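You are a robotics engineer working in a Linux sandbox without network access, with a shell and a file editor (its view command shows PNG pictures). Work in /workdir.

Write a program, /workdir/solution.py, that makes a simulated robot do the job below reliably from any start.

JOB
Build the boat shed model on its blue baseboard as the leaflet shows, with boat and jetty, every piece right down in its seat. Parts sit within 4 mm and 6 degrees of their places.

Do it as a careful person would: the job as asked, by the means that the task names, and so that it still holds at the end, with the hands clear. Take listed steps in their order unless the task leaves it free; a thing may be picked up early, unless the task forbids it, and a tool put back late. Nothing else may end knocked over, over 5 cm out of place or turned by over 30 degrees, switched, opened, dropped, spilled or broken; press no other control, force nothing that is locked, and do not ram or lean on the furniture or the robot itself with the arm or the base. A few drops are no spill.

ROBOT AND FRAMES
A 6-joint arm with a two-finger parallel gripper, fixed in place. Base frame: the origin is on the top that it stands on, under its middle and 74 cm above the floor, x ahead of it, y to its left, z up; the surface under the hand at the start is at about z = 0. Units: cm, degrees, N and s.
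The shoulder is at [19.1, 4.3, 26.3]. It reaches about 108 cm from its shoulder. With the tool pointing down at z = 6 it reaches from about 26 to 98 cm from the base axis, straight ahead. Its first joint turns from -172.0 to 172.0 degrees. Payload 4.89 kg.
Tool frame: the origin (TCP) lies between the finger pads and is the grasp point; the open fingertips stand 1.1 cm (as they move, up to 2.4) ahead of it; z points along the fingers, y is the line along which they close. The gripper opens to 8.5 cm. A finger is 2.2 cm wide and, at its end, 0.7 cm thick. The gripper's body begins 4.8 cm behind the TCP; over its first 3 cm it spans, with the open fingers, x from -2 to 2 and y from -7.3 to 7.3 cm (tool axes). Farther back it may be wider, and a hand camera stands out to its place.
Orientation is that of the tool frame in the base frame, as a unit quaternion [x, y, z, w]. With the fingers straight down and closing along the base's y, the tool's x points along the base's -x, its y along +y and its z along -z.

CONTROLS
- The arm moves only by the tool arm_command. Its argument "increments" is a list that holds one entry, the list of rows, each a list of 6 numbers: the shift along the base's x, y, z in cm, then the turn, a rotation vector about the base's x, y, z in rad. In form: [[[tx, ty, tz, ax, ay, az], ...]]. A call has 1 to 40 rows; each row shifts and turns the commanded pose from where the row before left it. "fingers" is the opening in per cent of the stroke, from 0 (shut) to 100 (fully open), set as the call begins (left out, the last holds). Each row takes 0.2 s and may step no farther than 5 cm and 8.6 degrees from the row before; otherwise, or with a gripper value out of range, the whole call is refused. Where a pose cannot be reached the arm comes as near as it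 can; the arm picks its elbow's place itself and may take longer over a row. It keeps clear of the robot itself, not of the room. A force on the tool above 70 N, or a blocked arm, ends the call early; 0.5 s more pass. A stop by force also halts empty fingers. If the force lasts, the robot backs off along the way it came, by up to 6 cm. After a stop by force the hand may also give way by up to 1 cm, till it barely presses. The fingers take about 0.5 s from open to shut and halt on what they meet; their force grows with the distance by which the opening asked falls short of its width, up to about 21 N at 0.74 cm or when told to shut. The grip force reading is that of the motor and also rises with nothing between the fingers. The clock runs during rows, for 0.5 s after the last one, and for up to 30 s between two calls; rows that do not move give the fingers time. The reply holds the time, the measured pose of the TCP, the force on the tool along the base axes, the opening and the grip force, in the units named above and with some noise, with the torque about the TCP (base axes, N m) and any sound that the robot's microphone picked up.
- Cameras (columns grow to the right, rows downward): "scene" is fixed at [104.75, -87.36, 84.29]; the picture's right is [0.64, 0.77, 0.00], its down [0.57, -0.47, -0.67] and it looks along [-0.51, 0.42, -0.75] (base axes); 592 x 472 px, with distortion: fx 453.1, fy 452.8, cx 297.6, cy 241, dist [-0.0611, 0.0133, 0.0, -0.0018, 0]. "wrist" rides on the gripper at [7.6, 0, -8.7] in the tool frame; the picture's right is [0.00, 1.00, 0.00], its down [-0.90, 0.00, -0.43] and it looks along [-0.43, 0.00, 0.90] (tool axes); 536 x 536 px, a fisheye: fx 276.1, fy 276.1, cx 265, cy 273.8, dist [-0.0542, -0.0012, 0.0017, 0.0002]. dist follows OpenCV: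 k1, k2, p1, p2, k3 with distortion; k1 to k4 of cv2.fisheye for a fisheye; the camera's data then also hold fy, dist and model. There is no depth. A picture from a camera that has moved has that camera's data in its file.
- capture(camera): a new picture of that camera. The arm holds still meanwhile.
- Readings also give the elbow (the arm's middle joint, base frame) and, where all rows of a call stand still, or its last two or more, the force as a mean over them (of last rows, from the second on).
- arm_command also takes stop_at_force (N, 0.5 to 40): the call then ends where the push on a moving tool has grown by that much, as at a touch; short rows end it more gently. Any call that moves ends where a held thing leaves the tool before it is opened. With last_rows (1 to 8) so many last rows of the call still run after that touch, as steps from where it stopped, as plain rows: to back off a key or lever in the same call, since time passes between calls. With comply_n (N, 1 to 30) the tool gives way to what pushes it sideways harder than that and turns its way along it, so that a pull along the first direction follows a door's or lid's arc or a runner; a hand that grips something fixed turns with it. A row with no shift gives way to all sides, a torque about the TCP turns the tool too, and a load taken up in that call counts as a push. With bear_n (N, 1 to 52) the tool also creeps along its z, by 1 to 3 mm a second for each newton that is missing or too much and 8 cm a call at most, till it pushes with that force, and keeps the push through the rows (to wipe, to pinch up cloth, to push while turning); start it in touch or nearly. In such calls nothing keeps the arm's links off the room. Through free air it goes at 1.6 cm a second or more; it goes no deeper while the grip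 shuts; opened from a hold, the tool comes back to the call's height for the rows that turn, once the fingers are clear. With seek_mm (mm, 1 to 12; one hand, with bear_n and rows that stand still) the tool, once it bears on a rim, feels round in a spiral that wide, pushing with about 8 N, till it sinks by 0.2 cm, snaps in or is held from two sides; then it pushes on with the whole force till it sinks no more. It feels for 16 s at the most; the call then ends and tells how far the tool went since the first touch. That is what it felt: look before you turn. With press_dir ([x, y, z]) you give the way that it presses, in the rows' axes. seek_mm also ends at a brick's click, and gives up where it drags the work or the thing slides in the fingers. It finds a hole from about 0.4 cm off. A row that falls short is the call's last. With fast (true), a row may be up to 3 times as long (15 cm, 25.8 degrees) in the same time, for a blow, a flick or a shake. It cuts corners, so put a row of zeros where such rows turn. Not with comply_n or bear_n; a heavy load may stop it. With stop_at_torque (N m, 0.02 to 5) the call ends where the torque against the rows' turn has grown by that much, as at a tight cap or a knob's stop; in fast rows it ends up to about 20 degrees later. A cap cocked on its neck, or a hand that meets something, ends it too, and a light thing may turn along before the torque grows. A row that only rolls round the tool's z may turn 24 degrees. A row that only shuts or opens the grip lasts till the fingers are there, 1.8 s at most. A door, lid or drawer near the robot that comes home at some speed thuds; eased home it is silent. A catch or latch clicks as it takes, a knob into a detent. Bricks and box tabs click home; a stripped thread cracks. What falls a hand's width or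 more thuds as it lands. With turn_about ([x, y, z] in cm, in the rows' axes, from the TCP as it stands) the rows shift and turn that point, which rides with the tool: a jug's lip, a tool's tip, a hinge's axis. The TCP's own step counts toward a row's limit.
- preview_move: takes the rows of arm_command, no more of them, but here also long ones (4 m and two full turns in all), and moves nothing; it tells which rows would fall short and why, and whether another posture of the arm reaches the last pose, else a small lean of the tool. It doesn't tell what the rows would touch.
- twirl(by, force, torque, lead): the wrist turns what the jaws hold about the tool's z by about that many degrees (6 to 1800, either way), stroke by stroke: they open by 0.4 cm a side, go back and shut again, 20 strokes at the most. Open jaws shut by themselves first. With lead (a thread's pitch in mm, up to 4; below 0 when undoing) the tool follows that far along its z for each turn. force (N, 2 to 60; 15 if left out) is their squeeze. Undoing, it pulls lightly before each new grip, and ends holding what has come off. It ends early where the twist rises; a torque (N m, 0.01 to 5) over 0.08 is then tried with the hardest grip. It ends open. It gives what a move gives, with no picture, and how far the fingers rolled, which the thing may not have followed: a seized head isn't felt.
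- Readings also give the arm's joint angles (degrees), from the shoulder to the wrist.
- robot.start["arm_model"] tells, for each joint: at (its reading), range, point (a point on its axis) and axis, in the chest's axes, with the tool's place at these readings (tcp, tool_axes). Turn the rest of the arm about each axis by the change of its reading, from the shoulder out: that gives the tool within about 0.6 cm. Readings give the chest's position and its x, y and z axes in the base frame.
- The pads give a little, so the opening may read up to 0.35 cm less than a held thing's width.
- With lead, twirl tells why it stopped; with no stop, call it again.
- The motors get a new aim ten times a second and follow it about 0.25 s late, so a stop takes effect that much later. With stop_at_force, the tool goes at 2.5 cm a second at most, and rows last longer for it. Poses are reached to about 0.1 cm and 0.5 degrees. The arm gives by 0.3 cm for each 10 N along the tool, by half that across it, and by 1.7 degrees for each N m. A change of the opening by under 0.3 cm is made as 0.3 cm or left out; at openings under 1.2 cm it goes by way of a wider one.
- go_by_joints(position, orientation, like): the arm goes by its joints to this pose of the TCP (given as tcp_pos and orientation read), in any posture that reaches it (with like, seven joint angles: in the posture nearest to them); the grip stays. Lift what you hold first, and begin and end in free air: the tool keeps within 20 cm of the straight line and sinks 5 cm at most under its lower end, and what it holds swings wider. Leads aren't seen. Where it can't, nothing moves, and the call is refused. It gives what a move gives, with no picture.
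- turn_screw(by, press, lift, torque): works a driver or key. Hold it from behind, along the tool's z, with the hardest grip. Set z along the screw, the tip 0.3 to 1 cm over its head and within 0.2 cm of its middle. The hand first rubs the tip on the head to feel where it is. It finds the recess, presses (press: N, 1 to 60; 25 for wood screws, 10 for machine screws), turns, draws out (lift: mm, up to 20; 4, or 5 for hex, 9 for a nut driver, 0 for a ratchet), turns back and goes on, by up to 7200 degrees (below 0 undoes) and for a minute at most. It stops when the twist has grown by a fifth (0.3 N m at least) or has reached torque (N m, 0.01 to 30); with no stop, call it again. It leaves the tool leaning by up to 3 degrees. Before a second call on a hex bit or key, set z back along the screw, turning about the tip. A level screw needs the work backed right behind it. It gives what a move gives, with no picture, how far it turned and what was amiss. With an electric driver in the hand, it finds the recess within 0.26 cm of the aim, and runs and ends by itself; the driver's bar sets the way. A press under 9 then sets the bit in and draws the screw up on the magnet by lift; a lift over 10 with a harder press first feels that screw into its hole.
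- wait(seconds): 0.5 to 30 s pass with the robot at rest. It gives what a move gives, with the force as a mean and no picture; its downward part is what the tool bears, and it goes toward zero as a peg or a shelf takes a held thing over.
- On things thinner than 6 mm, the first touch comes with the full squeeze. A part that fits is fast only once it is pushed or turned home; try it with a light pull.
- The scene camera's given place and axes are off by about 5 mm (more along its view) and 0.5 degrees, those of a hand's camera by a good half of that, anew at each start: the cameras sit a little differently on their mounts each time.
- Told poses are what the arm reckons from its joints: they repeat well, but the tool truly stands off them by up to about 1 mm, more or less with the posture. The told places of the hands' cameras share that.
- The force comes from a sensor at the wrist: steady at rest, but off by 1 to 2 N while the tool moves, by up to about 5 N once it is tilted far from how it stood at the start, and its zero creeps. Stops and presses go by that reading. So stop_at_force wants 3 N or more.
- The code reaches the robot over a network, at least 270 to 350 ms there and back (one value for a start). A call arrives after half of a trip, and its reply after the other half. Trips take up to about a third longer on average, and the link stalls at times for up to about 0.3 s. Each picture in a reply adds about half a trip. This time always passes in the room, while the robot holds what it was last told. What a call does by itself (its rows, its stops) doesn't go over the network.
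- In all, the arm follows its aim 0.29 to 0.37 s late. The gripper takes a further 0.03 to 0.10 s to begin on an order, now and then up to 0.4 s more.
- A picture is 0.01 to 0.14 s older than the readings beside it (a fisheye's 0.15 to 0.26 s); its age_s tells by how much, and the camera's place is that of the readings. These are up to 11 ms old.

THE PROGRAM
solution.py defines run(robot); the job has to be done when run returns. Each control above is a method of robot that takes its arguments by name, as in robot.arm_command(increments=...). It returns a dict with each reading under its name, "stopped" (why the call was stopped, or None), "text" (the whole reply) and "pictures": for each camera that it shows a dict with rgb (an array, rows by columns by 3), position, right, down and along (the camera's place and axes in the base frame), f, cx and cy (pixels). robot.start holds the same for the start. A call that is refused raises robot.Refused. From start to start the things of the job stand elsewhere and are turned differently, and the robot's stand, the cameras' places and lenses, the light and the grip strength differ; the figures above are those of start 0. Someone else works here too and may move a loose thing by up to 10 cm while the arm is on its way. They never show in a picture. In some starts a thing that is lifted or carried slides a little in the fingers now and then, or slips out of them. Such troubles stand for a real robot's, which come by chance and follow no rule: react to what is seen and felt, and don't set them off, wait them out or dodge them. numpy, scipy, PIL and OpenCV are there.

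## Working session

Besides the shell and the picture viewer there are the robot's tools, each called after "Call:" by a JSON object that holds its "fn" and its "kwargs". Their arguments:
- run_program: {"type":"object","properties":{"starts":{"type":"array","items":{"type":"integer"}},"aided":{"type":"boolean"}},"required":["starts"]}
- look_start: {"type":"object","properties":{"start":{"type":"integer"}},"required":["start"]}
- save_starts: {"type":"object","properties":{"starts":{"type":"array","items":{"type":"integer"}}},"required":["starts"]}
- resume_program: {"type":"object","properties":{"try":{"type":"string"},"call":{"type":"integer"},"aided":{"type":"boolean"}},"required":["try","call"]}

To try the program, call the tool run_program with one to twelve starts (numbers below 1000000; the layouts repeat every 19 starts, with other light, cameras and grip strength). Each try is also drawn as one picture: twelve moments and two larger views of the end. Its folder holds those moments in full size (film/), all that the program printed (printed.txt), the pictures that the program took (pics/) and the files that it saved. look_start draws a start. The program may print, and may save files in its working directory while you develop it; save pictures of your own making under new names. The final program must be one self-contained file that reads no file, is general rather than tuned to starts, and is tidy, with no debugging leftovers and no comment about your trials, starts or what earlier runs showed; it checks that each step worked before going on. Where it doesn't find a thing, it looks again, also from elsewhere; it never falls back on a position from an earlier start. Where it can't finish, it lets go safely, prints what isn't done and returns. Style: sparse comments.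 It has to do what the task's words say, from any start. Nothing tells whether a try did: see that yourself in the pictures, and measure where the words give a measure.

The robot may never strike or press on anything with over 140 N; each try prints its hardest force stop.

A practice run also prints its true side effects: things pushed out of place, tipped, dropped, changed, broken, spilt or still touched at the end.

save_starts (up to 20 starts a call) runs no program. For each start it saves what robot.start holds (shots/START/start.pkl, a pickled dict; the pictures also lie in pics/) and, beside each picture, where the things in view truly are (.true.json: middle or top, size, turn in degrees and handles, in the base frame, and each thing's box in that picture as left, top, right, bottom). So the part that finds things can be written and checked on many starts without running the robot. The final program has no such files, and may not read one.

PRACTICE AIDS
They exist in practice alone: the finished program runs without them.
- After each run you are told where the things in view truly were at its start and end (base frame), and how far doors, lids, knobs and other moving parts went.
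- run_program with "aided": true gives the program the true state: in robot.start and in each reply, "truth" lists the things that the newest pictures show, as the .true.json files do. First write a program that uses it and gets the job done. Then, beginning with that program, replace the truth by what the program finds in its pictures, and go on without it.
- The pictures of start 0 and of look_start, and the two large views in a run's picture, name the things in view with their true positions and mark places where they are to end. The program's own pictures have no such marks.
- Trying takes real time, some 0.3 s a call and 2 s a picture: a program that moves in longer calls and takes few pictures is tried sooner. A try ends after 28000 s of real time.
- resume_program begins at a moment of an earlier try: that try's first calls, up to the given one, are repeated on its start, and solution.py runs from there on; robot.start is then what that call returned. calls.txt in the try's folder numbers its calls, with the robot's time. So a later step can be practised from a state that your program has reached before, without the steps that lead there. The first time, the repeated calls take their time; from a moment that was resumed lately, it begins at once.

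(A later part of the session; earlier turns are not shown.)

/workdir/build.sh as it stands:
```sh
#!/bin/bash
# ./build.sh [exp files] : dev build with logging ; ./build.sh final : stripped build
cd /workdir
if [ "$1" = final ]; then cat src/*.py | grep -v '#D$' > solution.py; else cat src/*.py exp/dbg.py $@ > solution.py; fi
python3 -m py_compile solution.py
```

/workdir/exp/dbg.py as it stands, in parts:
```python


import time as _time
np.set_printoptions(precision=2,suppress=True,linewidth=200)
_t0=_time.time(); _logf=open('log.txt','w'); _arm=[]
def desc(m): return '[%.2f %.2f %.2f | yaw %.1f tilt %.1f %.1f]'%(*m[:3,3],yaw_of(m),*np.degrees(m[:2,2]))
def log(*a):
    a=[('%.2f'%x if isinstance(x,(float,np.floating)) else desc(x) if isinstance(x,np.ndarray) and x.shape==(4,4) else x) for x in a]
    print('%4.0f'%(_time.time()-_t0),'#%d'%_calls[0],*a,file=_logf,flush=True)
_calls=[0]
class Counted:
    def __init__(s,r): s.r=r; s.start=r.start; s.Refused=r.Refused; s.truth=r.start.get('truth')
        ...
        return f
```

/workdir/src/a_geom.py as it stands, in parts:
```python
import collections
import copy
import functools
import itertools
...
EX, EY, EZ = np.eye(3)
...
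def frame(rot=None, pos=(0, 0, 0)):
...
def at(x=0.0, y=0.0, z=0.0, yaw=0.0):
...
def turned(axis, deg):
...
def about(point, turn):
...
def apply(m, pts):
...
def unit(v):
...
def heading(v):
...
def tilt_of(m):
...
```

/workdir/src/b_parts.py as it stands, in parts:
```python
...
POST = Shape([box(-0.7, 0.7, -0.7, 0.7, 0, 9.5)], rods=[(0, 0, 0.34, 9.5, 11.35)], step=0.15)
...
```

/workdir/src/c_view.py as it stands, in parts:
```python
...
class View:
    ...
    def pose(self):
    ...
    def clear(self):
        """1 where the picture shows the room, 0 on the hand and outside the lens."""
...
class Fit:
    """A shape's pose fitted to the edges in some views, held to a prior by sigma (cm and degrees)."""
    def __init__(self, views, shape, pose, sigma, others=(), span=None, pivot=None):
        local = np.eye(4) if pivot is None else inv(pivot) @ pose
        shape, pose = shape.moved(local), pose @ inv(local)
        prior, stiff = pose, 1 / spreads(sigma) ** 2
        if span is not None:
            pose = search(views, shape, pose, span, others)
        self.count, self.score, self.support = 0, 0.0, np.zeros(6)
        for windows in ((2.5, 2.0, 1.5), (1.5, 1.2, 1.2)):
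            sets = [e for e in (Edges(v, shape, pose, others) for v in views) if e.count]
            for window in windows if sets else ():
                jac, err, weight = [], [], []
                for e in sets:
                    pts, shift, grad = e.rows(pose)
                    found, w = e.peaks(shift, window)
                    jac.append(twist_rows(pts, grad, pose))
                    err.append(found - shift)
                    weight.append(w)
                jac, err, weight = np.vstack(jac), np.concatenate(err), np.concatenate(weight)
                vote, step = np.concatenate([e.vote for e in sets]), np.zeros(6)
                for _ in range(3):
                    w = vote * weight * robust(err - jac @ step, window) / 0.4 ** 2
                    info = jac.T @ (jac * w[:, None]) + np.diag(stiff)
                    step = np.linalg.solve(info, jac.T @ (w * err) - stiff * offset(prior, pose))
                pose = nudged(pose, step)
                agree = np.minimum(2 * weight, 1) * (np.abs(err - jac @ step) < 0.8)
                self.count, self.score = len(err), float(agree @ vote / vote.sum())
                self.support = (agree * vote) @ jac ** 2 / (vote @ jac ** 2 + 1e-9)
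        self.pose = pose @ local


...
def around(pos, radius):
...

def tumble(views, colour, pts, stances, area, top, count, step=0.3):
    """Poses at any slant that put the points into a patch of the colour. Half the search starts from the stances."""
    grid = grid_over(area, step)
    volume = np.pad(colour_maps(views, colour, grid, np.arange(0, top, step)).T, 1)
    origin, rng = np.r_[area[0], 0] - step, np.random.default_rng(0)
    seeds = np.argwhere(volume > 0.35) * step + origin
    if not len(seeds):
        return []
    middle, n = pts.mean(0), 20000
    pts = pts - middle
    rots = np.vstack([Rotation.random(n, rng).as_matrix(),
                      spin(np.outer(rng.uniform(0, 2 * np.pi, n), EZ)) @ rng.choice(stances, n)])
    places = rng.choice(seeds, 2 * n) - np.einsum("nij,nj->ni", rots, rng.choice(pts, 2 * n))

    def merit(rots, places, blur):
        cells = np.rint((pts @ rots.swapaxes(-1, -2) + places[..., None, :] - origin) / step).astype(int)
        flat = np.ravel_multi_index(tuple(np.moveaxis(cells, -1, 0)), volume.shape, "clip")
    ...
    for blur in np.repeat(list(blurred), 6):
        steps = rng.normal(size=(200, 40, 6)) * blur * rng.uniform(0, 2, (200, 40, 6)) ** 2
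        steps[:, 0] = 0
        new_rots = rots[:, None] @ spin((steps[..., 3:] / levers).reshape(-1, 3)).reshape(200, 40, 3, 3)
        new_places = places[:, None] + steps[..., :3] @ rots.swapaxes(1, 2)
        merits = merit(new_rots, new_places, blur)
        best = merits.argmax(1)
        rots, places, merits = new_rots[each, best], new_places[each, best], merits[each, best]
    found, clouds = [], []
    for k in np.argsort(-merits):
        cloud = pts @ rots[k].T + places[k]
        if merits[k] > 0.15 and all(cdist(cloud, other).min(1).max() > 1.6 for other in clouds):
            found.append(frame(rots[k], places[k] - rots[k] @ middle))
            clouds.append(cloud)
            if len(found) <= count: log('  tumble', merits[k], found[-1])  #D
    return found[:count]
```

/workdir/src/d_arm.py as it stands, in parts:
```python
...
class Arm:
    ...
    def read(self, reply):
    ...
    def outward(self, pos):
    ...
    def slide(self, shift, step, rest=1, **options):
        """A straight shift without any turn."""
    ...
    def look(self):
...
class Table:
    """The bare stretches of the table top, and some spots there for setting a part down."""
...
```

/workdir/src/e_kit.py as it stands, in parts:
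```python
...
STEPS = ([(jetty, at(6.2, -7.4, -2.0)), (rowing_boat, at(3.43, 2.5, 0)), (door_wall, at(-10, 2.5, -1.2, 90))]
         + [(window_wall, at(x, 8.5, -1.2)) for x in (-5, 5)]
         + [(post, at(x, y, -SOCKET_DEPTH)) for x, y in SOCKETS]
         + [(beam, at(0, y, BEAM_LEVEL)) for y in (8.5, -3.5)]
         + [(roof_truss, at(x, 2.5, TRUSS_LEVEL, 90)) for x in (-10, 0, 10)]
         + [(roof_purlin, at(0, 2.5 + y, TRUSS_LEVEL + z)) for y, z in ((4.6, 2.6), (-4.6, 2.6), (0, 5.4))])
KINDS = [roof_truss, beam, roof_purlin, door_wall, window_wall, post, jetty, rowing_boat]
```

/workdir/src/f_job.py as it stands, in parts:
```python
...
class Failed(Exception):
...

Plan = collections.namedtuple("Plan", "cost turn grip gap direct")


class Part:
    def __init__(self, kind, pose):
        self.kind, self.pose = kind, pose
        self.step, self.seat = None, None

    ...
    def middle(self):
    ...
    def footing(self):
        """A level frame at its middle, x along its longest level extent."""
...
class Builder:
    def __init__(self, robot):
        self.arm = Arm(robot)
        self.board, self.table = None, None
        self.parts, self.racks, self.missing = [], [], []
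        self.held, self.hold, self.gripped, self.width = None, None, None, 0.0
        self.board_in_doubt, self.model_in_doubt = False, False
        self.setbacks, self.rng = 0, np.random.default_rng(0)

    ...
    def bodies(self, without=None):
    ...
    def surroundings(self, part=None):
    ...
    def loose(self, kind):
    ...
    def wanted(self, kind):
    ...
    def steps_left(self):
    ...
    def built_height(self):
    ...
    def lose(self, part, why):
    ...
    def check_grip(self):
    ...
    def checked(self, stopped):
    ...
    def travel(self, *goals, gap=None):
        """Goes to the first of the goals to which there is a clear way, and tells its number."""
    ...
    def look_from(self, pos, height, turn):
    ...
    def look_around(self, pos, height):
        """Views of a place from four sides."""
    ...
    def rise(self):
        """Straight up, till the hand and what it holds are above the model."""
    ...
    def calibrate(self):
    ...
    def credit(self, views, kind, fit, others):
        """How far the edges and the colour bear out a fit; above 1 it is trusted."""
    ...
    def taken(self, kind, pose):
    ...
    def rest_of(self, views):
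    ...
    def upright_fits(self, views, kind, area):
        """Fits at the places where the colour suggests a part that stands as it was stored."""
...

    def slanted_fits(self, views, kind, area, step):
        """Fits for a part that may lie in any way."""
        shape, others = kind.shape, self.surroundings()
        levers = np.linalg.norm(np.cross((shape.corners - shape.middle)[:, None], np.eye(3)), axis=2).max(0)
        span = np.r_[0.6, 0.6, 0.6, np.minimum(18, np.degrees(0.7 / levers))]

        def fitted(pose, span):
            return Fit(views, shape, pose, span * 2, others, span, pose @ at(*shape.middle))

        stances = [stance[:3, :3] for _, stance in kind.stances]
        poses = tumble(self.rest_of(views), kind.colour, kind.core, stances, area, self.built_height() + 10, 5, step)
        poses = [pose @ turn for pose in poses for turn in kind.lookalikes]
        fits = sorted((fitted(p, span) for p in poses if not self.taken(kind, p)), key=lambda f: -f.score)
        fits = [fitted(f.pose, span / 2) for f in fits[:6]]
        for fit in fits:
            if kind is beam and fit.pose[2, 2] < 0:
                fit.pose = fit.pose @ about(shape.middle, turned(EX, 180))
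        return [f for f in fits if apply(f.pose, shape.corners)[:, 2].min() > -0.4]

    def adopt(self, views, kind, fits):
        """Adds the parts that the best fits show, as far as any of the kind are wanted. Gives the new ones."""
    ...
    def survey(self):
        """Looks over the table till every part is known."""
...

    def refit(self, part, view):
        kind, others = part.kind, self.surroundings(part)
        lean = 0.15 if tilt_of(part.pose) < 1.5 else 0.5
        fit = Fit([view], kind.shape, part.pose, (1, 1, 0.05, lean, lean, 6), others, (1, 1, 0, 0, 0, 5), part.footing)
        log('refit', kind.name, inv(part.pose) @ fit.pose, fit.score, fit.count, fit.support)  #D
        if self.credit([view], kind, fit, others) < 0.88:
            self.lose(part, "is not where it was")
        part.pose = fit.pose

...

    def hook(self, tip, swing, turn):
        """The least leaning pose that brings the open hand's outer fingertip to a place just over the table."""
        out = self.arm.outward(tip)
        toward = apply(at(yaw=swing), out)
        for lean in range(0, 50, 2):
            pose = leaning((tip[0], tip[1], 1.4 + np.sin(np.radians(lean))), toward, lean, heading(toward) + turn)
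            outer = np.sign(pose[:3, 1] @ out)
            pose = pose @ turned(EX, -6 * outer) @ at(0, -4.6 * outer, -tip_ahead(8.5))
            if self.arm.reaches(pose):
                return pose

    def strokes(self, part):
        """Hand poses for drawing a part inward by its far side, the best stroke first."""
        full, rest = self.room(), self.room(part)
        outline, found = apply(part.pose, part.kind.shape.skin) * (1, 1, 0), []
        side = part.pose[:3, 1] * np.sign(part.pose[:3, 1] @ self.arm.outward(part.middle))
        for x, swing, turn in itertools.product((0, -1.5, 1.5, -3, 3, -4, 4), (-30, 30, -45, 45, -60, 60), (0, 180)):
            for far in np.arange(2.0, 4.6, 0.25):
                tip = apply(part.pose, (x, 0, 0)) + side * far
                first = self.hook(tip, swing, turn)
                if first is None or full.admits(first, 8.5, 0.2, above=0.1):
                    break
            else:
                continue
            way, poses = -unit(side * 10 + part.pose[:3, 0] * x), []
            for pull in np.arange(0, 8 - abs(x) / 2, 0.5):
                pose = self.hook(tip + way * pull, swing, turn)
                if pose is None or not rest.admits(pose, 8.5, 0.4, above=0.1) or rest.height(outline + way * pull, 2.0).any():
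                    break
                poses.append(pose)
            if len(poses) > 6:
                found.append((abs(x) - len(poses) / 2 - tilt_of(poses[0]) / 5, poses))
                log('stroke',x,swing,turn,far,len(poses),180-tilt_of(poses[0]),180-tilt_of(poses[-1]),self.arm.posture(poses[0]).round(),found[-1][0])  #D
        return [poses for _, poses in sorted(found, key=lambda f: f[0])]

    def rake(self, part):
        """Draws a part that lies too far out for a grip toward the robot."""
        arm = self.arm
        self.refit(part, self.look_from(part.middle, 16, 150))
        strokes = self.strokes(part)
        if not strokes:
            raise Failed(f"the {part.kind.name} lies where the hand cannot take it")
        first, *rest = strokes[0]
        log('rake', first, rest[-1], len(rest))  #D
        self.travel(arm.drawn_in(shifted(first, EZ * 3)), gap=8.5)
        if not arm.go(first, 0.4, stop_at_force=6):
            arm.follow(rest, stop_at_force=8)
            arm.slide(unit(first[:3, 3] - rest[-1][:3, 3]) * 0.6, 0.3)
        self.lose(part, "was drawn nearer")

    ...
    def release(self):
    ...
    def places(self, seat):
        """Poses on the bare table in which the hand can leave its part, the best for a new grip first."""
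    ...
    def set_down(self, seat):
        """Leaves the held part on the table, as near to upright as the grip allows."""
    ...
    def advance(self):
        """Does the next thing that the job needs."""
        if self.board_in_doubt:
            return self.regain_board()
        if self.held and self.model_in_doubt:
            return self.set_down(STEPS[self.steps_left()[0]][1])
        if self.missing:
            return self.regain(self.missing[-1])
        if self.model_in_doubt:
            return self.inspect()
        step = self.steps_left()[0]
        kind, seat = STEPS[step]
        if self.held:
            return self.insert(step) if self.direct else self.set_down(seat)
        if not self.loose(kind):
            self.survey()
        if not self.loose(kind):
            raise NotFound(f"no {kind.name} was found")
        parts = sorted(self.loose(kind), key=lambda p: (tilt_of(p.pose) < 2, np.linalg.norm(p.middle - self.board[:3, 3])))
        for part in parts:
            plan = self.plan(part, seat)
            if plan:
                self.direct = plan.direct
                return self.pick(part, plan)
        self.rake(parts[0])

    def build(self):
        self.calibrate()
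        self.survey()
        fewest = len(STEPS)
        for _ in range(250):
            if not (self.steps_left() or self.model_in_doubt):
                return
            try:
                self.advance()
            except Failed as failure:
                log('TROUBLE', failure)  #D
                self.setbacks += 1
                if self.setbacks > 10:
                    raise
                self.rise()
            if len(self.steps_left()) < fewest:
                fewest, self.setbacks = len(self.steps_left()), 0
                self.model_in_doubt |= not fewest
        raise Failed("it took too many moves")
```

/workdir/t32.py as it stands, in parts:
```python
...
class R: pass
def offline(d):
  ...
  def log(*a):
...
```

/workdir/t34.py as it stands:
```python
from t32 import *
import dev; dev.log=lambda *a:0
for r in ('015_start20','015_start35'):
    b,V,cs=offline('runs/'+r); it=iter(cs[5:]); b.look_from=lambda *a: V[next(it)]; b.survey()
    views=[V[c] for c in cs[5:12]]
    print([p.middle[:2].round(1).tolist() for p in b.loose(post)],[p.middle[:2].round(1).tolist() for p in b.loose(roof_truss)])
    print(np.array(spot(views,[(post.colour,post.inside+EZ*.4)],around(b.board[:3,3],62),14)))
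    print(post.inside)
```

```bash
cd /workdir; for r in 015_start22 015_start28 015_start35 014_start13 014_start8; do echo $r; grep -n -E "DROP|NOT FOUND|REGAINED" runs/$r/log.txt | cut -c1-260; grep -E " insert " runs/$r/log.txt | tail -1; done; cat runs/015_start22/calls.txt | sed -n 370,385p | cut -c1-100
```

```text
015_start22
435: 904 #373 DROP at [46.30 -65.41 14.23 | yaw 102.5 tilt 0.1 0.2] home [49.25 -71.66 0.40 | yaw 43.0 tilt 0.0 0.0]
441: 932 #382 NOT FOUND [([52.6, -75.0, 6.2], 135.0, 0, [0.4, 12.0]), ([47.5, -67.9, 7.6], 116.0, 0, [1.8, 13.4]), ([56.0, -71.6, 6.2], 135.0, 0, [0.4, 12.0])]
456:    _regain(b,p); log('REGAINED',b.parts[-1].pose,near(b.arm,p)); del b.survey
462:    log('NOT FOUND',near(b.arm,p)); raise SystemError('not found')
015_start28
655:1124 #486 DROP at [39.01 -60.44 14.24 | yaw 138.1 tilt -0.1 0.0] home [52.63 -68.34 0.40 | yaw 42.4 tilt 0.0 0.0]
660:1148 #495 NOT FOUND [([29.8, -56.6, 6.8], 143.0, 0, [1.0, 12.6]), ([41.6, -66.2, 3.5], 143.0, 80, [1.8, 5.3]), ([37.8, -62.6, 6.8], 143.0, 0, [1.0, 12.6])]
675:    _regain(b,p); log('REGAINED',b.parts[-1].pose,near(b.arm,p)); del b.survey
681:    log('NOT FOUND',near(b.arm,p)); raise SystemError('not found')
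015_start35
85: 237 #117 REGAINED [68.12 -79.54 0.00 | yaw 174.4 tilt 0.0 0.0] [([68.1, -79.5, 1.2], 174.0, 0, [0.0, 2.3])]
268: 613 #310 DROP at [52.13 -66.85 14.15 | yaw 64.1 tilt -0.2 0.0] home [56.00 -71.67 0.40 | yaw 45.1 tilt 0.0 0.0]
275: 635 #319 NOT FOUND [([52.6, -75.0, 6.2], 135.0, 0, [0.4, 12.0]), ([54.3, -69.9, 7.6], 142.0, 0, [1.8, 13.4])]
290:    _regain(b,p); log('REGAINED',b.parts[-1].pose,near(b.arm,p)); del b.survey
296:    log('NOT FOUND',near(b.arm,p)); raise SystemError('not found')
014_start13
247: 566 #296 DROP at [49.21 -70.41 14.06 | yaw 127.2 tilt -0.1 -0.0] [{'name': 'model post', 'centre': [52.6, -75.0, 6.2], 'size': [1.4, 1.4, 11.6], 'yaw': 135.0, 'tilt': 0, 'foot_top_z': [0.4, 12.0]}, {'name': 'model post', 'centre': [49.8, -72.6, 6.2], 'siz
248: 569 #299 DROPVIEW [([52.6, -75.0, 6.2], 135.0, 0, [0.4, 12.0]), ([49.8, -72.6, 6.2], 135.0, 13, [0.4, 12.0]), ([32.5, -56.3, 6.8], 132.0, 0, [1.0, 12.6]), ([56.0, -71.6, 6.2], 135.0, 0, [0.4, 12.0]), ([25.8, -48.9, 6.8], 132.0, 0, [1.0, 12.6]), ([39.1, -6
249: 573 #302 DROPVIEW [([52.6, -75.0, 6.2], 135.0, 0, [0.4, 12.0]), ([49.8, -72.6, 6.2], 135.0, 13, [0.4, 12.0]), ([32.5, -56.3, 6.8], 132.0, 0, [1.0, 12.6]), ([56.0, -71.6, 6.2], 135.0, 0, [0.4, 12.0]), ([25.8, -48.9, 6.8], 132.0, 0, [1.0, 12.6]), ([39.1, -6
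250: 578 #305 DROPVIEW [([52.6, -75.0, 6.2], 135.0, 0, [0.4, 12.0]), ([49.8, -72.6, 6.2], 135.0, 13, [0.4, 12.0]), ([32.5, -56.3, 6.8], 132.0, 0, [1.0, 12.6]), ([56.0, -71.6, 6.2], 135.0, 0, [0.4, 12.0]), ([39.1, -63.8, 6.8], 132.0, 0, [1.0, 12.6])]
014_start8
237: 528 #267 DROP at [55.89 -71.66 11.97 | yaw 135.0 tilt -0.1 0.1] [{'name': 'model post', 'centre': [52.6, -75.0, 6.2], 'size': [1.4, 1.4, 11.6], 'yaw': 135.0, 'tilt': 0, 'foot_top_z': [0.4, 12.0]}, {'name': 'model post', 'centre': [43.8, -54.9, 6.8], 'size
238: 531 #270 DROPVIEW [([52.6, -75.0, 6.2], 135.0, 0, [0.4, 12.0]), ([43.8, -54.9, 6.8], 40.0, 0, [1.0, 12.6]), ([28.1, -55.1, 6.8], 130.0, 0, [1.0, 12.6]), ([55.9, -71.6, 6.2], 136.0, 0, [0.4, 12.0]), ([21.6, -47.5, 6.8], 130.0, 0, [1.0, 12.6]), ([34.6, -62.
239: 537 #273 DROPVIEW [([52.6, -75.0, 6.2], 135.0, 0, [0.4, 12.0]), ([43.8, -54.9, 6.8], 40.0, 0, [1.0, 12.6]), ([28.1, -55.1, 6.8], 130.0, 0, [1.0, 12.6]), ([55.9, -71.6, 6.2], 136.0, 0, [0.4, 12.0]), ([21.6, -47.5, 6.8], 130.0, 0, [1.0, 12.6]), ([34.6, -62.
240: 543 #276 DROPVIEW [([52.6, -75.0, 6.2], 135.0, 0, [0.4, 12.0]), ([43.8, -54.9, 6.8], 40.0, 0, [1.0, 12.6]), ([28.1, -55.1, 6.8], 130.0, 0, [1.0, 12.6]), ([55.9, -71.6, 6.2], 136.0, 0, [0.4, 12.0]), ([21.6, -47.5, 6.8], 130.0, 0, [1.0, 12.6]), ([34.6, -62.
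370 785.8 s arm_command
371 788.5 s arm_command
372 788.9 s preview_move
373 792.0 s arm_command
374 792.4 s preview_move
375 796.9 s arm_command
376 797.3 s capture
377 797.9 s preview_move
378 803.6 s arm_command
379 803.9 s capture
380 805.5 s preview_move
381 814.0 s arm_command
382 814.3 s capture
```

```bash
cd /workdir; cat > t35.py <<'E'
from t32 import *
import dev
q=lambda *a:0; loud=dev.log
T={'015_start22':((376,379,382),(47.5,-67.9,7.6)),'015_start28':((489,492,495),(41.6,-66.2,3.5)),'015_start35':((313,316,319),(54.3,-69.9,7.6)),'014_start13':((299,302,305),(49.8,-72.6,6.2)),'014_start8':((270,273,276),(43.8,-54.9,6.8))}
for r in sys.argv[1:] or T:
    calls,tr=T[r]; dev.log=q
    b,V,cs=offline('runs/'+r); it=iter(cs[5:]); b.look_from=lambda *a: V[next(it)]; b.survey()
    views=[V[c] for c in calls]; b.board=views[0].more[1]
    keep=[]
    for p in b.parts:
        if p.kind in (beam,roof_truss,roof_purlin): keep.append(p)
        elif p.kind is post:
            f=Fit(views,POST,p.pose,(.1,.1,.05,.2,.2,2),b.surroundings(p))
            if f.score>.55: keep.append(p)
    b.parts=keep
    n=5+5-len(b.loose(post))
    for k in range(n):
        p=Part(STEPS[k][0],None); p.step,p.seat=k,STEPS[k][1]; b.parts.append(p)
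    print(r,'seated',n,'truth',tr); dev.log=loud; t=time.time()
    area=around(np.array(tr)+(3,3,0),22)
    f1=b.upright_fits(views,post,area); t1=time.time(); f2=b.slanted_fits(views,post,area,.3)
    for f in f2: print('   fit',apply(f.pose,POST.middle),'tilt %.0f'%tilt_of(f.pose),'%.2f'%f.score,f.count)
    new=b.adopt(views,post,f1+f2)
    print('  times %.1f %.1f'%(t1-t,time.time()-t1),[(p.middle,tilt_of(p.pose)) for p in new])
E
python3 t35.py 2>&1 | cut -c1-200
```

```text
015_start22 seated 8 truth (47.5, -67.9, 7.6)
  tumble 0.94 pos [ 47.44  -67.939   1.837] yaw 142.51 tilt [-0.6  -0.28]
   fit [ 47.454 -67.904   5.833] tilt 180 0.90 673
   fit [ 47.454 -67.904   5.833] tilt 180 0.90 673
   fit [ 47.454 -67.904   5.833] tilt 180 0.90 673
   fit [ 47.454 -67.898   7.685] tilt 0 0.87 810
   fit [ 47.454 -67.898   7.685] tilt 0 0.87 810
   fit [ 47.454 -67.898   7.684] tilt 0 0.87 810
  cand post pos [ 47.455 -67.887  11.508] yaw -153.81 tilt [-0.01 -0.17] 0.90 673 [0.884 0.921] 0.98 1.50
found post pos [ 47.455 -67.887  11.508] yaw -153.81 tilt [-0.01 -0.17] 0.90
  times 0.8 1.8 [(array([ 47.454, -67.904,   5.833]), np.float64(179.83198822617376))]
015_start28 seated 7 truth (41.6, -66.2, 3.5)
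  tumble 0.91 pos [ 47.219 -65.406   2.113] yaw 103.53 tilt [-55.33  -7.38]
  tumble 0.89 pos [ 37.242 -66.809   4.923] yaw -128.88 tilt [52.32  5.79]
  tumble 0.84 pos [ 37.657 -67.028   3.371] yaw 98.80 tilt [56.24 10.59]
  tumble 0.81 pos [ 38.163 -66.417   6.719] yaw 52.19 tilt [45.07  3.85]
  tumble 0.77 pos [ 46.911 -65.06    4.348] yaw -57.43 tilt [-53.39 -13.36]
   fit [ 41.683 -66.243   3.446] tilt 79 0.84 830
   fit [ 41.683 -66.243   3.447] tilt 79 0.85 830
   fit [ 41.684 -66.247   3.44 ] tilt 79 0.83 827
   fit [ 41.684 -66.247   3.441] tilt 79 0.83 827
   fit [ 41.684 -66.247   3.44 ] tilt 79 0.83 827
   fit [ 41.683 -66.242   3.447] tilt 79 0.84 833
  cand post pos [ 47.197 -65.431   2.378] yaw -25.59 tilt [-55.67  -8.2 ] 0.85 830 [0.927 0.857] 0.99 1.42
found post pos [ 47.197 -65.431   2.378] yaw -25.59 tilt [-55.67  -8.2 ] 0.85
  times 1.1 3.3 [(array([ 41.683, -66.243,   3.447]), np.float64(79.1474202891135))]
015_start35 seated 9 truth (54.3, -69.9, 7.6)
  tumble 0.90 pos [ 54.181 -69.937   1.121] yaw 152.48 tilt [0.45 0.07]
  tumble 0.72 pos [ 72.338 -89.241  18.18 ] yaw -166.72 tilt [-23.   47.8]
  tumble 0.72 pos [ 73.921 -88.576  17.294] yaw 28.68 tilt [-39.61  33.8 ]
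  tumble 0.70 pos [ 66.699 -84.634  21.247] yaw 88.32 tilt [ 47.85 -21.34]
  tumble 0.63 pos [ 67.982 -80.441  22.175] yaw -130.87 tilt [ 14.44 -50.77]
   fit [ 54.344 -69.882   7.582] tilt 0 0.86 797
   fit [ 54.344 -69.882   7.582] tilt 0 0.86 797
   fit [ 54.347 -69.892   5.734] tilt 180 0.84 666
   fit [ 54.347 -69.892   5.735] tilt 180 0.84 667
   fit [ 54.345 -69.882   7.582] tilt 0 0.86 797
   fit [ 70.183 -85.646  19.482] tilt 112 0.74 176
  cand post pos [ 54.351 -69.906   1.907] yaw -37.90 tilt [-0.07  0.23] 0.86 797 [0.876 0.87 ] 0.95 1.43
found post pos [ 54.351 -69.906   1.907] yaw -37.90 tilt [-0.07  0.23] 0.86
  times 0.6 2.5 [(array([ 54.344, -69.882,   7.582]), np.float64(0.24347234744339236))]
014_start13 seated 8 truth (49.8, -72.6, 6.2)
  tumble 0.89 pos [ 49.465 -71.561   0.332] yaw 66.26 tilt [ 4.3  -9.65]
  tumble 0.67 pos [ 63.552 -88.922  22.899] yaw 99.22 tilt [ 50.39 -11.99]
  tumble 0.22 pos [ 67.617 -88.05   19.338] yaw 54.90 tilt [-13.97   3.84]
  tumble 0.20 pos [ 65.463 -88.495  20.768] yaw 111.24 tilt [-2.72  1.96]
  tumble 0.20 pos [ 67.035 -87.295  20.75 ] yaw 42.76 tilt [-2.87  5.23]
   fit [ 49.92  -72.562   6.011] tilt 13 0.88 594
   fit [ 49.921 -72.562   6.011] tilt 13 0.87 594
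   fit [ 49.92  -72.562   6.011] tilt 13 0.88 594
   fit [ 67.772 -89.471  20.642] tilt 113 0.77 200
  cand post pos [ 49.176 -71.575   0.472] yaw -43.93 tilt [ 7.51 -9.96] 0.88 594 [0.911 0.84 ] 0.97 1.46
found post pos [ 49.176 -71.575   0.472] yaw -43.93 tilt [ 7.51 -9.96] 0.88
  times 1.2 2.4 [(array([ 49.92 , -72.562,   6.011]), np.float64(12.57478496270569))]
014_start8 seated 8 truth (43.8, -54.9, 6.8)
  tumble 0.79 pos [ 42.648 -53.677   1.089] yaw -81.36 tilt [  9.33 -13.43]
  tumble 0.79 pos [ 38.747 -51.791   0.478] yaw -94.05 tilt [ 27.49 -16.21]
  tumble 0.78 pos [ 44.14  -54.756   8.259] yaw 143.75 tilt [-34.26  19.78]
  tumble 0.77 pos [ 44.74  -55.994  11.25 ] yaw 7.37 tilt [-26.36  20.35]
  tumble 0.76 pos [ 44.688 -57.753  13.219] yaw -23.14 tilt [-8.41 18.51]
   fit [ 43.664 -54.889   6.757] tilt 0 0.88 607
   fit [ 43.663 -54.889   6.757] tilt 0 0.88 607
   fit [ 43.663 -54.889   6.755] tilt 0 0.88 607
   fit [ 41.878 -53.341   6.066] tilt 152 0.51 334
   fit [ 44.023 -55.674   7.549] tilt 171 0.52 605
   fit [ 43.849 -55.264   7.671] tilt 12 0.52 663
  cand post pos [ 43.661 -54.865   1.082] yaw 131.01 tilt [ 0.03 -0.24] 0.88 607 [0.932 0.851] 0.89 1.47
found post pos [ 43.661 -54.865   1.082] yaw 131.01 tilt [ 0.03 -0.24] 0.88
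  times 1.0 2.5 [(array([ 43.663, -54.889,   6.757]), np.float64(0.2397981401958415))]
```

```bash
cd /workdir; python3 - <<'E'
s=open('src/c_view.py').read()
s=s.replace("""        self.count, self.score, self.support = 0, 0.0, np.zeros(6)
""","""        self.count, self.score, self.evidence, self.support = 0, 0.0, 0.0, np.zeros(6)
""")
s=s.replace("""                self.count, self.score = len(err), float(agree @ vote / vote.sum())
""","""                self.count, self.score, self.evidence = len(err), agree @ vote / vote.sum(), (agree - 0.55) @ vote
""")
s=s.replace("def tumble(views, colour, pts, stances, area, top, count, step=0.3):","def tumble(views, colour, pts, stances, area, top, step):")
s=s.replace("""    if not len(seeds):
        return []
""","""    if not len(seeds):
        return
""")
old=s[s.index("    found, clouds = [], []\n"):]
new='''    clouds = []
    for k in np.argsort(-merits):
        cloud = pts @ rots[k].T + places[k]
        if merits[k] > 0.15 and all(cdist(cloud, other).min(1).max() > 1.6 for other in clouds):
            clouds.append(cloud)
            yield frame(rots[k], places[k] - rots[k] @ middle)
'''
s=s.replace(old,new)
open('src/c_view.py','w').write(s)

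s=open('src/f_job.py').read()
s=s.replace("""        self.held, self.hold, self.gripped, self.width = None, None, None, 0.0
""","""        self.held, self.hold, self.gripped, self.width, self.direct = None, None, None, 0.0, False
""")
old=s[s.index("    def slanted_fits"):s.index("    def refit(")]
new='''    def slanted_fits(self, views, kind, area):
        """Fits for a part that may lie in any way on the table or on other things."""
        shape, others, room = kind.shape, self.surroundings(), self.room()
        levers = np.linalg.norm(np.cross((shape.corners - shape.middle)[:, None], np.eye(3)), axis=2).max(0)
        span = np.r_[0.6, 0.6, 0.6, np.minimum(18, np.degrees(0.7 / levers))]

        def fitted(pose, span):
            return Fit(views, shape, pose, span * 2, others, span, pose @ at(*shape.middle))

        def rests(pose, within):
            pts = apply(pose, shape.skin)
            return pts[:, 2].min() > -within and (pts[:, 2] - room.height(pts, 0.4)).min() < within

        poses = tumble(self.rest_of(views), kind.colour, kind.core, [stance[:3, :3] for _, stance in kind.stances],
                       area, self.built_height() + 10, max(0.3, (area[1] - area[0]).max() / 250))
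        poses = [pose @ turn for pose in itertools.islice((p for p in poses if rests(p, 2.2)), 5) for turn in kind.lookalikes]
        fits = sorted((fitted(p, span) for p in poses if not self.taken(kind, p)), key=lambda f: -f.evidence)
        fits = [fitted(f.pose, span / 2) for f in fits[:6]]
        for fit in fits:
            if kind is beam and fit.pose[2, 2] < 0:
                fit.pose = fit.pose @ about(shape.middle, turned(EX, 180))
        return [f for f in fits if rests(f.pose, 1.6) and apply(f.pose, shape.corners)[:, 2].min() > -0.4]

    def adopt(self, views, kind, fits):
        """Adds the parts that the best fits show, as far as any of the kind are wanted. Tells whether it added any."""
        known = len(self.parts)
        for fit in sorted(fits, key=lambda f: -f.evidence):
            if (self.wanted(kind) and fit.count > 150 and not self.taken(kind, fit.pose)
                    and self.credit(views, kind, fit, self.surroundings()) > 1):
                self.parts.append(Part(kind, fit.pose))
                if kind.rack and tilt_of(fit.pose) < 2 and abs(fit.pose[2, 3] - kind.foot) < 0.2:
                    self.racks.append((kind.rack, fit.pose))
                log('found', kind.name, fit.pose, fit.score)  #D
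        return len(self.parts) > known

    def gather(self, views, area, fallen):
        """Adds the wanted parts that the views show. Tells whether all parts are known now."""
        for kind in KINDS:
            while self.wanted(kind):
                fits = self.upright_fits(views, kind, area) + (self.slanted_fits(views, kind, area) if fallen else [])
                if not self.adopt(views, kind, fits):
                    break
        return not any(map(self.wanted, KINDS))

    def survey(self, fallen):
        """Looks over the table till every part is known."""
        arm, area = self.arm, around(self.board[:3, 3], 62)
        bearing = heading(arm.outward(self.board[:3, 3]))
        for stations in STATIONS:
            views = [self.look_from(arm.shoulder + apply(at(yaw=bearing + aside), (radius, 0, 0)), 28, turn)
                     for radius, aside, turn in stations]
            self.table = self.table or Table(views, area, arm.shoulder)
            if self.gather(views, area, fallen):
                return

    def forget_moved(self, views, place):
        """Forgets the loose parts near a place that the views no longer show."""
        for part in [p for p in self.parts if p.seat is None and np.linalg.norm((p.middle - place)[:2]) < 15]:
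            others = self.surroundings(part)
            fit = Fit(views, part.kind.shape, part.pose, (0.2, 0.2, 0.05, 0.3, 0.3, 2), others, pivot=part.footing)
            if fit.count > 150 and self.credit(views, part.kind, fit, others) < 0.7:
                log('forgot', part.kind.name, part.pose, fit.score)  #D
                self.parts.remove(part)

    def regain(self, part):
        """Looks for a part round the place where it was last, then everywhere."""
        for height in (24, 30):
            views = self.look_around(part.middle, height)
            self.forget_moved(views, part.middle)
            if self.gather(views, around(part.middle, 22), fallen=True):
                break
        else:
            self.survey(fallen=True)
        self.missing.clear()

'''
s=s.replace(old,new)
s=s.replace('''Plan = collections.namedtuple("Plan", "cost turn grip gap direct")
''','''Plan = collections.namedtuple("Plan", "cost turn grip gap direct")

# Rounds of viewpoints: distance from the first joint, angle from the baseboard's bearing, turn of the hand.
STATIONS = (((34, 22, 90), (36, -6, -50), (58, 18, 80), (78, 14, 60), (96, 14, 140), (96, -4, -140), (78, -6, -70)),
            ((88, 4, -110), (70, 4, 0), (46, 6, 130), (40, 28, 20), (58, 24, -60), (96, -12, 140), (96, 20, -140)),
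            ((50, -25, -90), (75, -22, -120), (100, -18, 150), (100, 25, -150), (70, 30, 120)))
''')
s=s.replace("""        if not self.loose(kind):
            self.survey()
""","""        if not self.loose(kind):
            self.survey(fallen=True)
""")
s=s.replace("""        self.calibrate()
        self.survey()
""","""        self.calibrate()
        self.survey(fallen=False)
""")
s=s.replace('''        """Does the next thing that the job needs."""
''','''        """Does the next thing that the job needs."""
        self.check_grip()
''')
s=s.replace("def hook(self, tip, swing, turn):","def hook(self, tip, aside, turn):").replace("toward = apply(at(yaw=swing), out)","toward = apply(at(yaw=aside), out)")
s=s.replace("for x, swing, turn in itertools","for x, aside, turn in itertools").replace("self.hook(tip, swing, turn)","self.hook(tip, aside, turn)").replace("way * pull, swing, turn)","way * pull, aside, turn)").replace("log('stroke',x,swing,","log('stroke',x,aside,")
s=s.replace("""        side = part.pose[:3, 1] * np.sign(part.pose[:3, 1] @ self.arm.outward(part.middle))
""","""        length, side = part.footing[:3, :2].T
        side = side * np.sign(side @ self.arm.outward(part.middle))
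""")
s=s.replace("tip = apply(part.pose, (x, 0, 0)) + side * far","tip = part.middle * (1, 1, 0) + length * x + side * far")
s=s.replace("way, poses = -unit(side * 10 + part.pose[:3, 0] * x), []","way, poses = -unit(side * 10 + length * x), []")
old=s[s.index("    def rake("):s.index("        first, *rest = strokes[0]")]
new='''    def rake(self, part):
        """Draws a part that lies on the table, but out of reach of a grip, toward the robot."""
        arm = self.arm
        self.refit(part, self.look_from(part.middle, max(16, self.built_height() + 4), 150))
        strokes = self.strokes(part) if part.middle[2] < 2.1 else []
        if not strokes:
            self.lose(part, "lies where the hand cannot take it")
'''
s=s.replace(old,new)
s=s.replace("""        raise Failed("it took too many moves")
""",'''        raise Failed("it took too many moves")

    def withdraw(self):
        """Puts down whatever the hand still holds and leaves the work clear."""
        arm = self.arm
        arm.aim = arm.pose
        self.rise()
        with contextlib.suppress(Failed):
            if self.held:
                self.set_down(STEPS[self.steps_left()[0]][1])
        if self.held:
            arm.slide(-EZ * (arm.pose[2, 3] - 2), 0.3, stop_at_force=3)
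            self.release()
        self.rise()
        with contextlib.suppress(Failed):
            self.travel(self.home, gap=8.5)


def run(robot):
    builder = Builder(robot)
    try:
        builder.build()
    except (Failed, NotFound, robot.Refused) as failure:
        print(f"Stopped: {failure}.")
    builder.withdraw()
    left = collections.Counter(STEPS[k][0].name for k in builder.steps_left())
    if left:
        print("Not in place:", ", ".join(f"{name} ({n})" for name, n in left.items()))
    elif builder.model_in_doubt:
        print("All parts are placed, but the finished model could not be checked.")
    else:
        print("The boat shed is built.")
''')
s=s.replace("""        self.arm = Arm(robot)
        self.board""","""        self.arm = Arm(robot)
        self.home = self.arm.pose
        self.board""")
open('src/f_job.py','w').write(s)
s=open('src/a_geom.py').read()
s=s.replace("import collections\n","import collections\nimport contextlib\n")
open('src/a_geom.py','w').write(s)
E
sed -i 's/b.survey()/b.survey(False)/' t32.py t33.py t34.py t35.py; sed -i 's/f2=b.slanted_fits(views,post,area,.3)/f2=b.slanted_fits(views,post,area)/; s/new=b.adopt(views,post,f1+f2)/b.adopt(views,post,f1+f2); new=b.parts[-1:]/; s/,f.count)/,f.count,f.evidence)/' t35.py
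python3 t35.py 2>&1 | cut -c1-160 | grep -v cand; python3 t31.py 2>&1 | tail -40 | cut -c1-200
```

```text
015_start22 seated 8 truth (47.5, -67.9, 7.6)
   fit [ 47.454 -67.898   7.685] tilt 0 0.87 810 36.76191342921722
   fit [ 47.454 -67.898   7.685] tilt 0 0.87 810 36.96543061504345
   fit [ 47.454 -67.898   7.684] tilt 0 0.87 810 36.96508847967581
   fit [ 47.454 -67.904   5.833] tilt 180 0.90 673 32.379152821783805
   fit [ 47.454 -67.904   5.833] tilt 180 0.90 673 32.38052844022833
   fit [ 47.454 -67.904   5.833] tilt 180 0.90 673 32.384981008699306
found post pos [ 47.455 -67.915   2.01 ] yaw -63.74 tilt [-0.01  0.17] 0.87
  times 0.8 2.0 [(array([ 47.454, -67.898,   7.685]), np.float64(0.17383328817340313))]
015_start28 seated 7 truth (41.6, -66.2, 3.5)
   fit [ 41.683 -66.243   3.446] tilt 79 0.84 830 29.75248172341962
   fit [ 41.683 -66.243   3.447] tilt 79 0.85 830 30.45656856957327
   fit [ 41.684 -66.247   3.44 ] tilt 79 0.83 827 28.694429934989344
   fit [ 41.684 -66.247   3.441] tilt 79 0.83 827 28.54870834696524
   fit [ 41.684 -66.247   3.44 ] tilt 79 0.83 827 28.470193396990453
   fit [ 41.683 -66.242   3.447] tilt 79 0.84 833 29.717588308700105
found post pos [ 47.197 -65.431   2.378] yaw -25.59 tilt [-55.67  -8.2 ] 0.85
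  times 1.4 4.0 [(array([ 41.683, -66.243,   3.447]), np.float64(79.1474202891135))]
015_start35 seated 9 truth (54.3, -69.9, 7.6)
   fit [ 54.344 -69.882   7.582] tilt 0 0.86 797 34.91977019797175
   fit [ 54.344 -69.882   7.582] tilt 0 0.86 797 34.97828971345022
   fit [ 54.347 -69.892   5.734] tilt 180 0.84 666 26.389383720292614
   fit [ 54.347 -69.892   5.735] tilt 180 0.84 667 26.578448305037643
   fit [ 54.345 -69.882   7.582] tilt 0 0.86 797 34.92491820852791
   fit [ 54.336 -69.896   6.242] tilt 179 0.70 615 13.07372040207642
found post pos [ 54.351 -69.906   1.907] yaw -37.90 tilt [-0.07  0.23] 0.86
  times 0.7 2.1 [(array([ 54.344, -69.882,   7.582]), np.float64(0.24347234744339236))]
014_start13 seated 8 truth (49.8, -72.6, 6.2)
   fit [ 49.92  -72.562   6.011] tilt 13 0.88 594 28.560369458181217
   fit [ 49.921 -72.562   6.011] tilt 13 0.87 594 28.492485324886704
   fit [ 49.92  -72.562   6.011] tilt 13 0.88 594 28.559224470346113
found post pos [ 49.176 -71.575   0.472] yaw -43.93 tilt [ 7.51 -9.96] 0.88
  times 1.2 1.8 [(array([ 49.92 , -72.562,   6.011]), np.float64(12.57478496270569))]
014_start8 seated 8 truth (43.8, -54.9, 6.8)
   fit [ 43.664 -54.889   6.757] tilt 0 0.88 607 25.792225169822252
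   fit [ 43.663 -54.889   6.757] tilt 0 0.88 607 26.00375781527723
   fit [ 43.663 -54.889   6.755] tilt 0 0.88 607 25.941961606413095
   fit [ 41.878 -53.341   6.066] tilt 152 0.51 334 -2.227449107292212
   fit [ 44.023 -55.674   7.549] tilt 171 0.52 605 -2.0277913694715
   fit [ 41.578 -53.537   6.421] tilt 30 0.43 297 -5.777171299618307
found post pos [ 43.661 -54.865   1.082] yaw 131.01 tilt [ 0.03 -0.24] 0.88
  times 1.1 2.7 [(array([ 43.663, -54.889,   6.757]), np.float64(0.2397981401958415))]
truss 24 60 2
   up [0. 1. 0.] 1 161 1.0s ((array([1., 0., 0.]), array([0. , 0. , 4.2]), 45, 0, 0.9, np.float64(1.6), 0), np.float64(20.6))
beam 24 60 12
   up [1. 0. 0.] 1 502 0.8s ((array([0., 1., 0.]), array([-2.5,  0. ,  0.6]), -45, 0, 0.9, np.float64(0.78), 0), np.float64(21.1))
   up [0. 1. 0.] 2 480 0.4s ((array([0., 0., 1.]), array([-2.5,  0. ,  0.6]), -45, 0, 0.9, np.float64(2.97), 1), np.float64(28.5))
   up [ 0.  0. -1.] 2 492 0.4s ((array([0., 1., 0.]), array([-2.5,  0. ,  0.6]), -45, 0, 0.9, np.float64(2.04), 1), np.float64(28.6))
purlin 19 53 12
   up [1. 0. 0.] 1 442 2.5s ((array([0., 1., 0.]), array([-2.5 ,  0.  ,  0.95]), -45, 180, 0.9, np.float64(2.53), 0), np.float64(20.5))
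   up [0. 1. 0.] 2 492 1.7s ((array([0., 0., 1.]), array([-2.5 ,  0.  ,  0.95]), -45, 0, 0.9, np.float64(2.04), 1), np.float64(28.6))
   up [ 0.  0. -1.] 2 480 1.6s ((array([0., 1., 0.]), array([-2.5 ,  0.  ,  0.95]), -45, 0, 0.9, np.float64(3.19), 1), np.float64(28.5))
door wall 18 60 4
   up [1. 0. 0.] 1 264 0.5s ((array([0., 1., 0.]), array([0. , 0. , 7.4]), -45, 0, 0.9, np.float64(5.39), 0), np.float64(20.5))
   up [0. 1. 0.] 2 92 0.2s ((array([0., 0., 1.]), array([-4.65,  0.  ,  4.8 ]), 45, 0, 0.9, np.float64(0.79), 1), np.float64(29.3))
window wall 14 52 4
   up [1. 0. 0.] 1 284 0.5s ((array([0., 1., 0.]), array([0. , 0. , 7.4]), -45, 0, 0.9, np.float64(5.39), 0), np.float64(20.5))
   up [0. 1. 0.] 2 60 0.1s ((array([0., 0., 1.]), array([-3.65,  0.  ,  4.8 ]), 45, 0, 0.45, np.float64(0.48), 1), np.float64(29.7))
post 13 34 6
   up [1. 0. 0.] 1 420 0.6s ((array([0., 1., 0.]), array([0. , 0. , 4.9]), -45, 0, 0.9, np.float64(2.5), 0), np.float64(20.3))
   up [0. 1. 0.] 1 420 0.6s ((array([1., 0., 0.]), array([0. , 0. , 4.9]), 45, 0, 0.9, np.float64(2.5), 0), np.float64(20.3))
jetty 24 40 6
   up [1. 0. 0.] 1 208 1.2s ((array([0., 1., 0.]), array([0. , 0. , 3.4]), -45, 0, 0.9, np.float64(2.43), 0), np.float64(20.3))
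   up [0. 1. 0.] 2 252 0.8s ((array([0., 0., 1.]), array([0. , 0. , 3.4]), -45, 0, 0.9, np.float64(5.17), 1), np.float64(28.1))
   up [ 0.  0. -1.] 2 252 0.8s ((array([0., 1., 0.]), array([0. , 0. , 3.4]), -45, 0, 0.9, np.float64(1.32), 1), np.float64(28.5))
boat 24 60 24
   up [1. 0. 0.] 1 336 0.4s ((array([0., 1., 0.]), array([-1. ,  0. ,  1.2]), -45, 0, 0.9, np.float64(3.53), 0), np.float64(20.2))
   up [0. 1. 0.] 2 168 0.2s ((array([0., 0., 1.]), array([0.  , 0.  , 1.15]), -45, 0, 0.9, np.float64(5.38), 1), np.float64(28.2))
   up [ 0.  0. -1.] 2 252 0.2s ((array([0., 1., 0.]), array([-1. ,  0. ,  1.2]), -45, 0, 0.9, np.float64(4.02), 1), np.float64(28.2))
```

```bash
cd /workdir; cat > exp/e9.py <<'E'


import pickle,traceback
def near(a,p,r=4): return [t for t in a.robot.truth or [] if p.kind.name.replace('purlin','roof beam') in t['name'] and np.linalg.norm(t['centre']-p.middle)<r]
_run=run; _init=Builder.__init__; _B=[]; _L=[]
def init(b,robot):
    _init(b,robot); _B.append(b); a=b.arm; look=a.look
    def look2():
        v=look(); _L.append((a.pose,a.gap,b.hold if b.held else None,b.board,[(p.kind.name,p.pose,p.step,p.seat,p is b.held) for p in b.parts],[m for _,m in b.racks]))
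        if b.held and robot.truth:
            b.bodies()
            for t in near(a,b.held)[:1]: log('  truth-est',(t['centre']-b.held.middle)@a.pose[:3,:3],'tilt',t['tilt'],tilt_of(b.held.pose))
        return v
    a.look=look2
Builder.__init__=init
_log=log
def log(*a):
    _log(*a)
    if a[0]=='TROUBLE': print('#%d'%_calls[0],a[1])
def run(robot):
    try: _run(Counted(robot))
    except Exception as e: print('CRASH',repr(e)); log(traceback.format_exc())
    b=_B[0]; pickle.dump((_L,b.arm.mount,b.board),open('log.pkl','wb'))
E
./build.sh exp/e9.py; cat lg.sh
```

```text
#!/bin/bash
# compact log: lg.sh run from to
grep -a '^ *[0-9]* #' $1/log.txt | grep -av 'cand\|found\|stopped stopped in row [0-9]*: the force on the tool changed' | awk -v a=${2:-0} -v b=${3:-99999} '{n=substr($2,2)+0; if(n>=a&&n<=b){$1="";print}}' | sed 's/; the commanded.*//; s/time_s.*//' | cut -c1-${4:-130}
```

Call:
{"fn": "run_program", "kwargs": {"starts": [40,41], "aided": true}}

```text
start 40: the program ran to its end; ended at 1519 s after 721 calls; force stops 0; side effects: none; picture: runs/016_start40/film.png
truly, at the start (base frame, cm): boat shed baseboard middle [32.6, -49.2, 1.9], turned 140.0 degrees; model post middle [52.6, -75.0, 6.2], turned 135.0 degrees; model post middle [49.2, -71.7, 6.2], turned 135.0 degrees; model post middle [45.9, -68.4, 6.2], turned 135.0 degrees; model post middle [56.0, -71.6, 6.2], turned 135.0 degrees; model post middle [52.6, -68.3, 6.2], turned 135.0 degrees; model post middle [49.3, -65.0, 6.2], turned 135.0 degrees; model window wall middle [65.8, -55.1, 4.7], turned 135.0 degrees; model window wall middle [62.2, -58.7, 4.7], turned 135.0 degrees; model door wall middle [58.7, -62.2, 4.7], turned 135.0 degrees; model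 rowing boat middle [59.2, -82.4, 1.2], turned -71.0 degrees; model jetty middle [71.4, -72.9, 1.9], turned -143.0 degrees; model wall beam middle [52.3, -35.7, 0.6], turned 132.0 degrees; model wall beam middle [43.6, -37.8, 0.6], turned 131.0 degrees; model roof truss middle [19.5, -35.0, 3.8], turned 135.0 degrees; model roof truss middle [15.6, -31.1, 3.8], turned 135.0 degrees
truly, at the end (base frame, cm): boat shed baseboard middle [32.6, -49.2, 1.9], turned 140.0 degrees; model post middle [27.2, -40.1, 6.8], turned 140.0 degrees; model post middle [27.1, -55.8, 6.8], turned 140.0 degrees; model post middle [34.8, -46.6, 6.8], turned 140.0 degrees; model post middle [19.4, -49.3, 6.8], turned -40.0 degrees; model post middle [34.7, -62.2, 6.8], turned 140.0 degrees; model window wall middle [23.3, -52.5, 6.0], turned 140.0 degrees; model window wall middle [30.9, -59.0, 6.0], turned 140.0 degrees; model door wall middle [38.6, -57.6, 6.0], turned 50.0 degrees; model rowing boat middle [28.4, -49.0, 4.2], turned 140.0 degrees; model jetty middle [32.6, -39.6, 2.9], turned -40.0 degrees; model wall beam middle [34.8, -46.6, 11.1], turned 140.0 degrees; model wall beam middle [27.1, -55.8, 11.1], turned 140.0 degrees; model roof truss middle [38.6, -57.6, 15.0], turned 140.0 degrees; model roof truss middle [30.9, -51.1, 15.0], turned 140.0 degrees; model roof truss middle [23.3, -44.7, 15.0], turned 140.0 degrees
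#538 the post is not down in its seat
#568 the post lies where the hand cannot take it
#585 the post lies where the hand cannot take it
#602 the post lies where the hand cannot take it
#619 the post lies where the hand cannot take it
#636 the post lies where the hand cannot take it
#653 the post lies where the hand cannot take it
#670 the post is not where it was
#687 the post is not where it was
#703 the post lies where the hand cannot take it
#719 the post lies where the hand cannot take it
Stopped: the post lies where the hand cannot take it.
Not in place: post (1)

start 41: the program ran to its end; ended at 2553 s after 1006 calls; force stops 0; side effects: none; picture: runs/016_start41/film.png
truly, at the start (base frame, cm): boat shed baseboard middle [31.8, -49.3, 1.9], turned 133.0 degrees; model post middle [52.6, -75.0, 6.2], turned 135.0 degrees; model post middle [49.2, -71.7, 6.2], turned 135.0 degrees; model post middle [45.9, -68.4, 6.2], turned 135.0 degrees; model post middle [56.0, -71.6, 6.2], turned 135.0 degrees; model post middle [52.6, -68.3, 6.2], turned 135.0 degrees; model post middle [49.3, -65.0, 6.2], turned 135.0 degrees; model window wall middle [65.8, -55.1, 4.7], turned 135.0 degrees; model window wall middle [62.2, -58.7, 4.7], turned 135.0 degrees; model door wall middle [58.7, -62.2, 4.7], turned 135.0 degrees; model rowing boat middle [60.8, -81.5, 1.2], turned -171.0 degrees; model jetty middle [79.0, -71.5, 1.9], turned 0.0 degrees; model wall beam middle [44.5, -41.9, 0.6], turned 130.0 degrees; model wall beam middle [47.9, -37.0, 0.6], turned 136.0 degrees; model roof truss middle [19.5, -35.0, 3.8], turned 135.0 degrees; model roof truss middle [15.6, -31.1, 3.8], turned 135.0 degrees
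truly, at the end (base frame, cm): boat shed baseboard middle [31.8, -49.3, 1.9], turned 133.0 degrees; model post middle [27.5, -39.6, 6.8], turned 133.0 degrees; model post middle [41.2, -54.2, 6.8], turned 43.0 degrees; model post middle [25.6, -55.1, 6.8], turned 133.0 degrees; model post middle [34.3, -46.9, 6.8], turned 133.0 degrees; model post middle [18.7, -47.8, 6.8], turned 133.0 degrees; model post middle [32.4, -62.4, 6.8], turned 133.0 degrees; model window wall middle [22.2, -51.5, 6.0], turned 133.0 degrees; model window wall middle [29.0, -58.8, 6.0], turned 134.0 degrees; model door wall middle [36.8, -58.3, 6.0], turned 43.0 degrees; model rowing boat middle [27.6, -48.6, 4.2], turned 133.0 degrees; model jetty middle [32.9, -39.7, 2.9], turned -47.0 degrees; model wall beam middle [25.6, -55.1, 11.1], turned 133.0 degrees; model wall beam middle [34.3, -46.9, 11.1], turned 133.0 degrees; model roof truss middle [36.8, -58.3, 15.0], turned 133.0 degrees; model roof truss middle [29.9, -51.0, 15.0], turned 133.0 degrees
#511 the post is not down in its seat
#537 the boat is not down in its seat
#638 the window wall is not down in its seat
#739 the window wall is not down in its seat
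#840 the door wall is not down in its seat
Stopped: no boat was found.
Not in place: boat (1), door wall (1), window wall (2), post (1)
```

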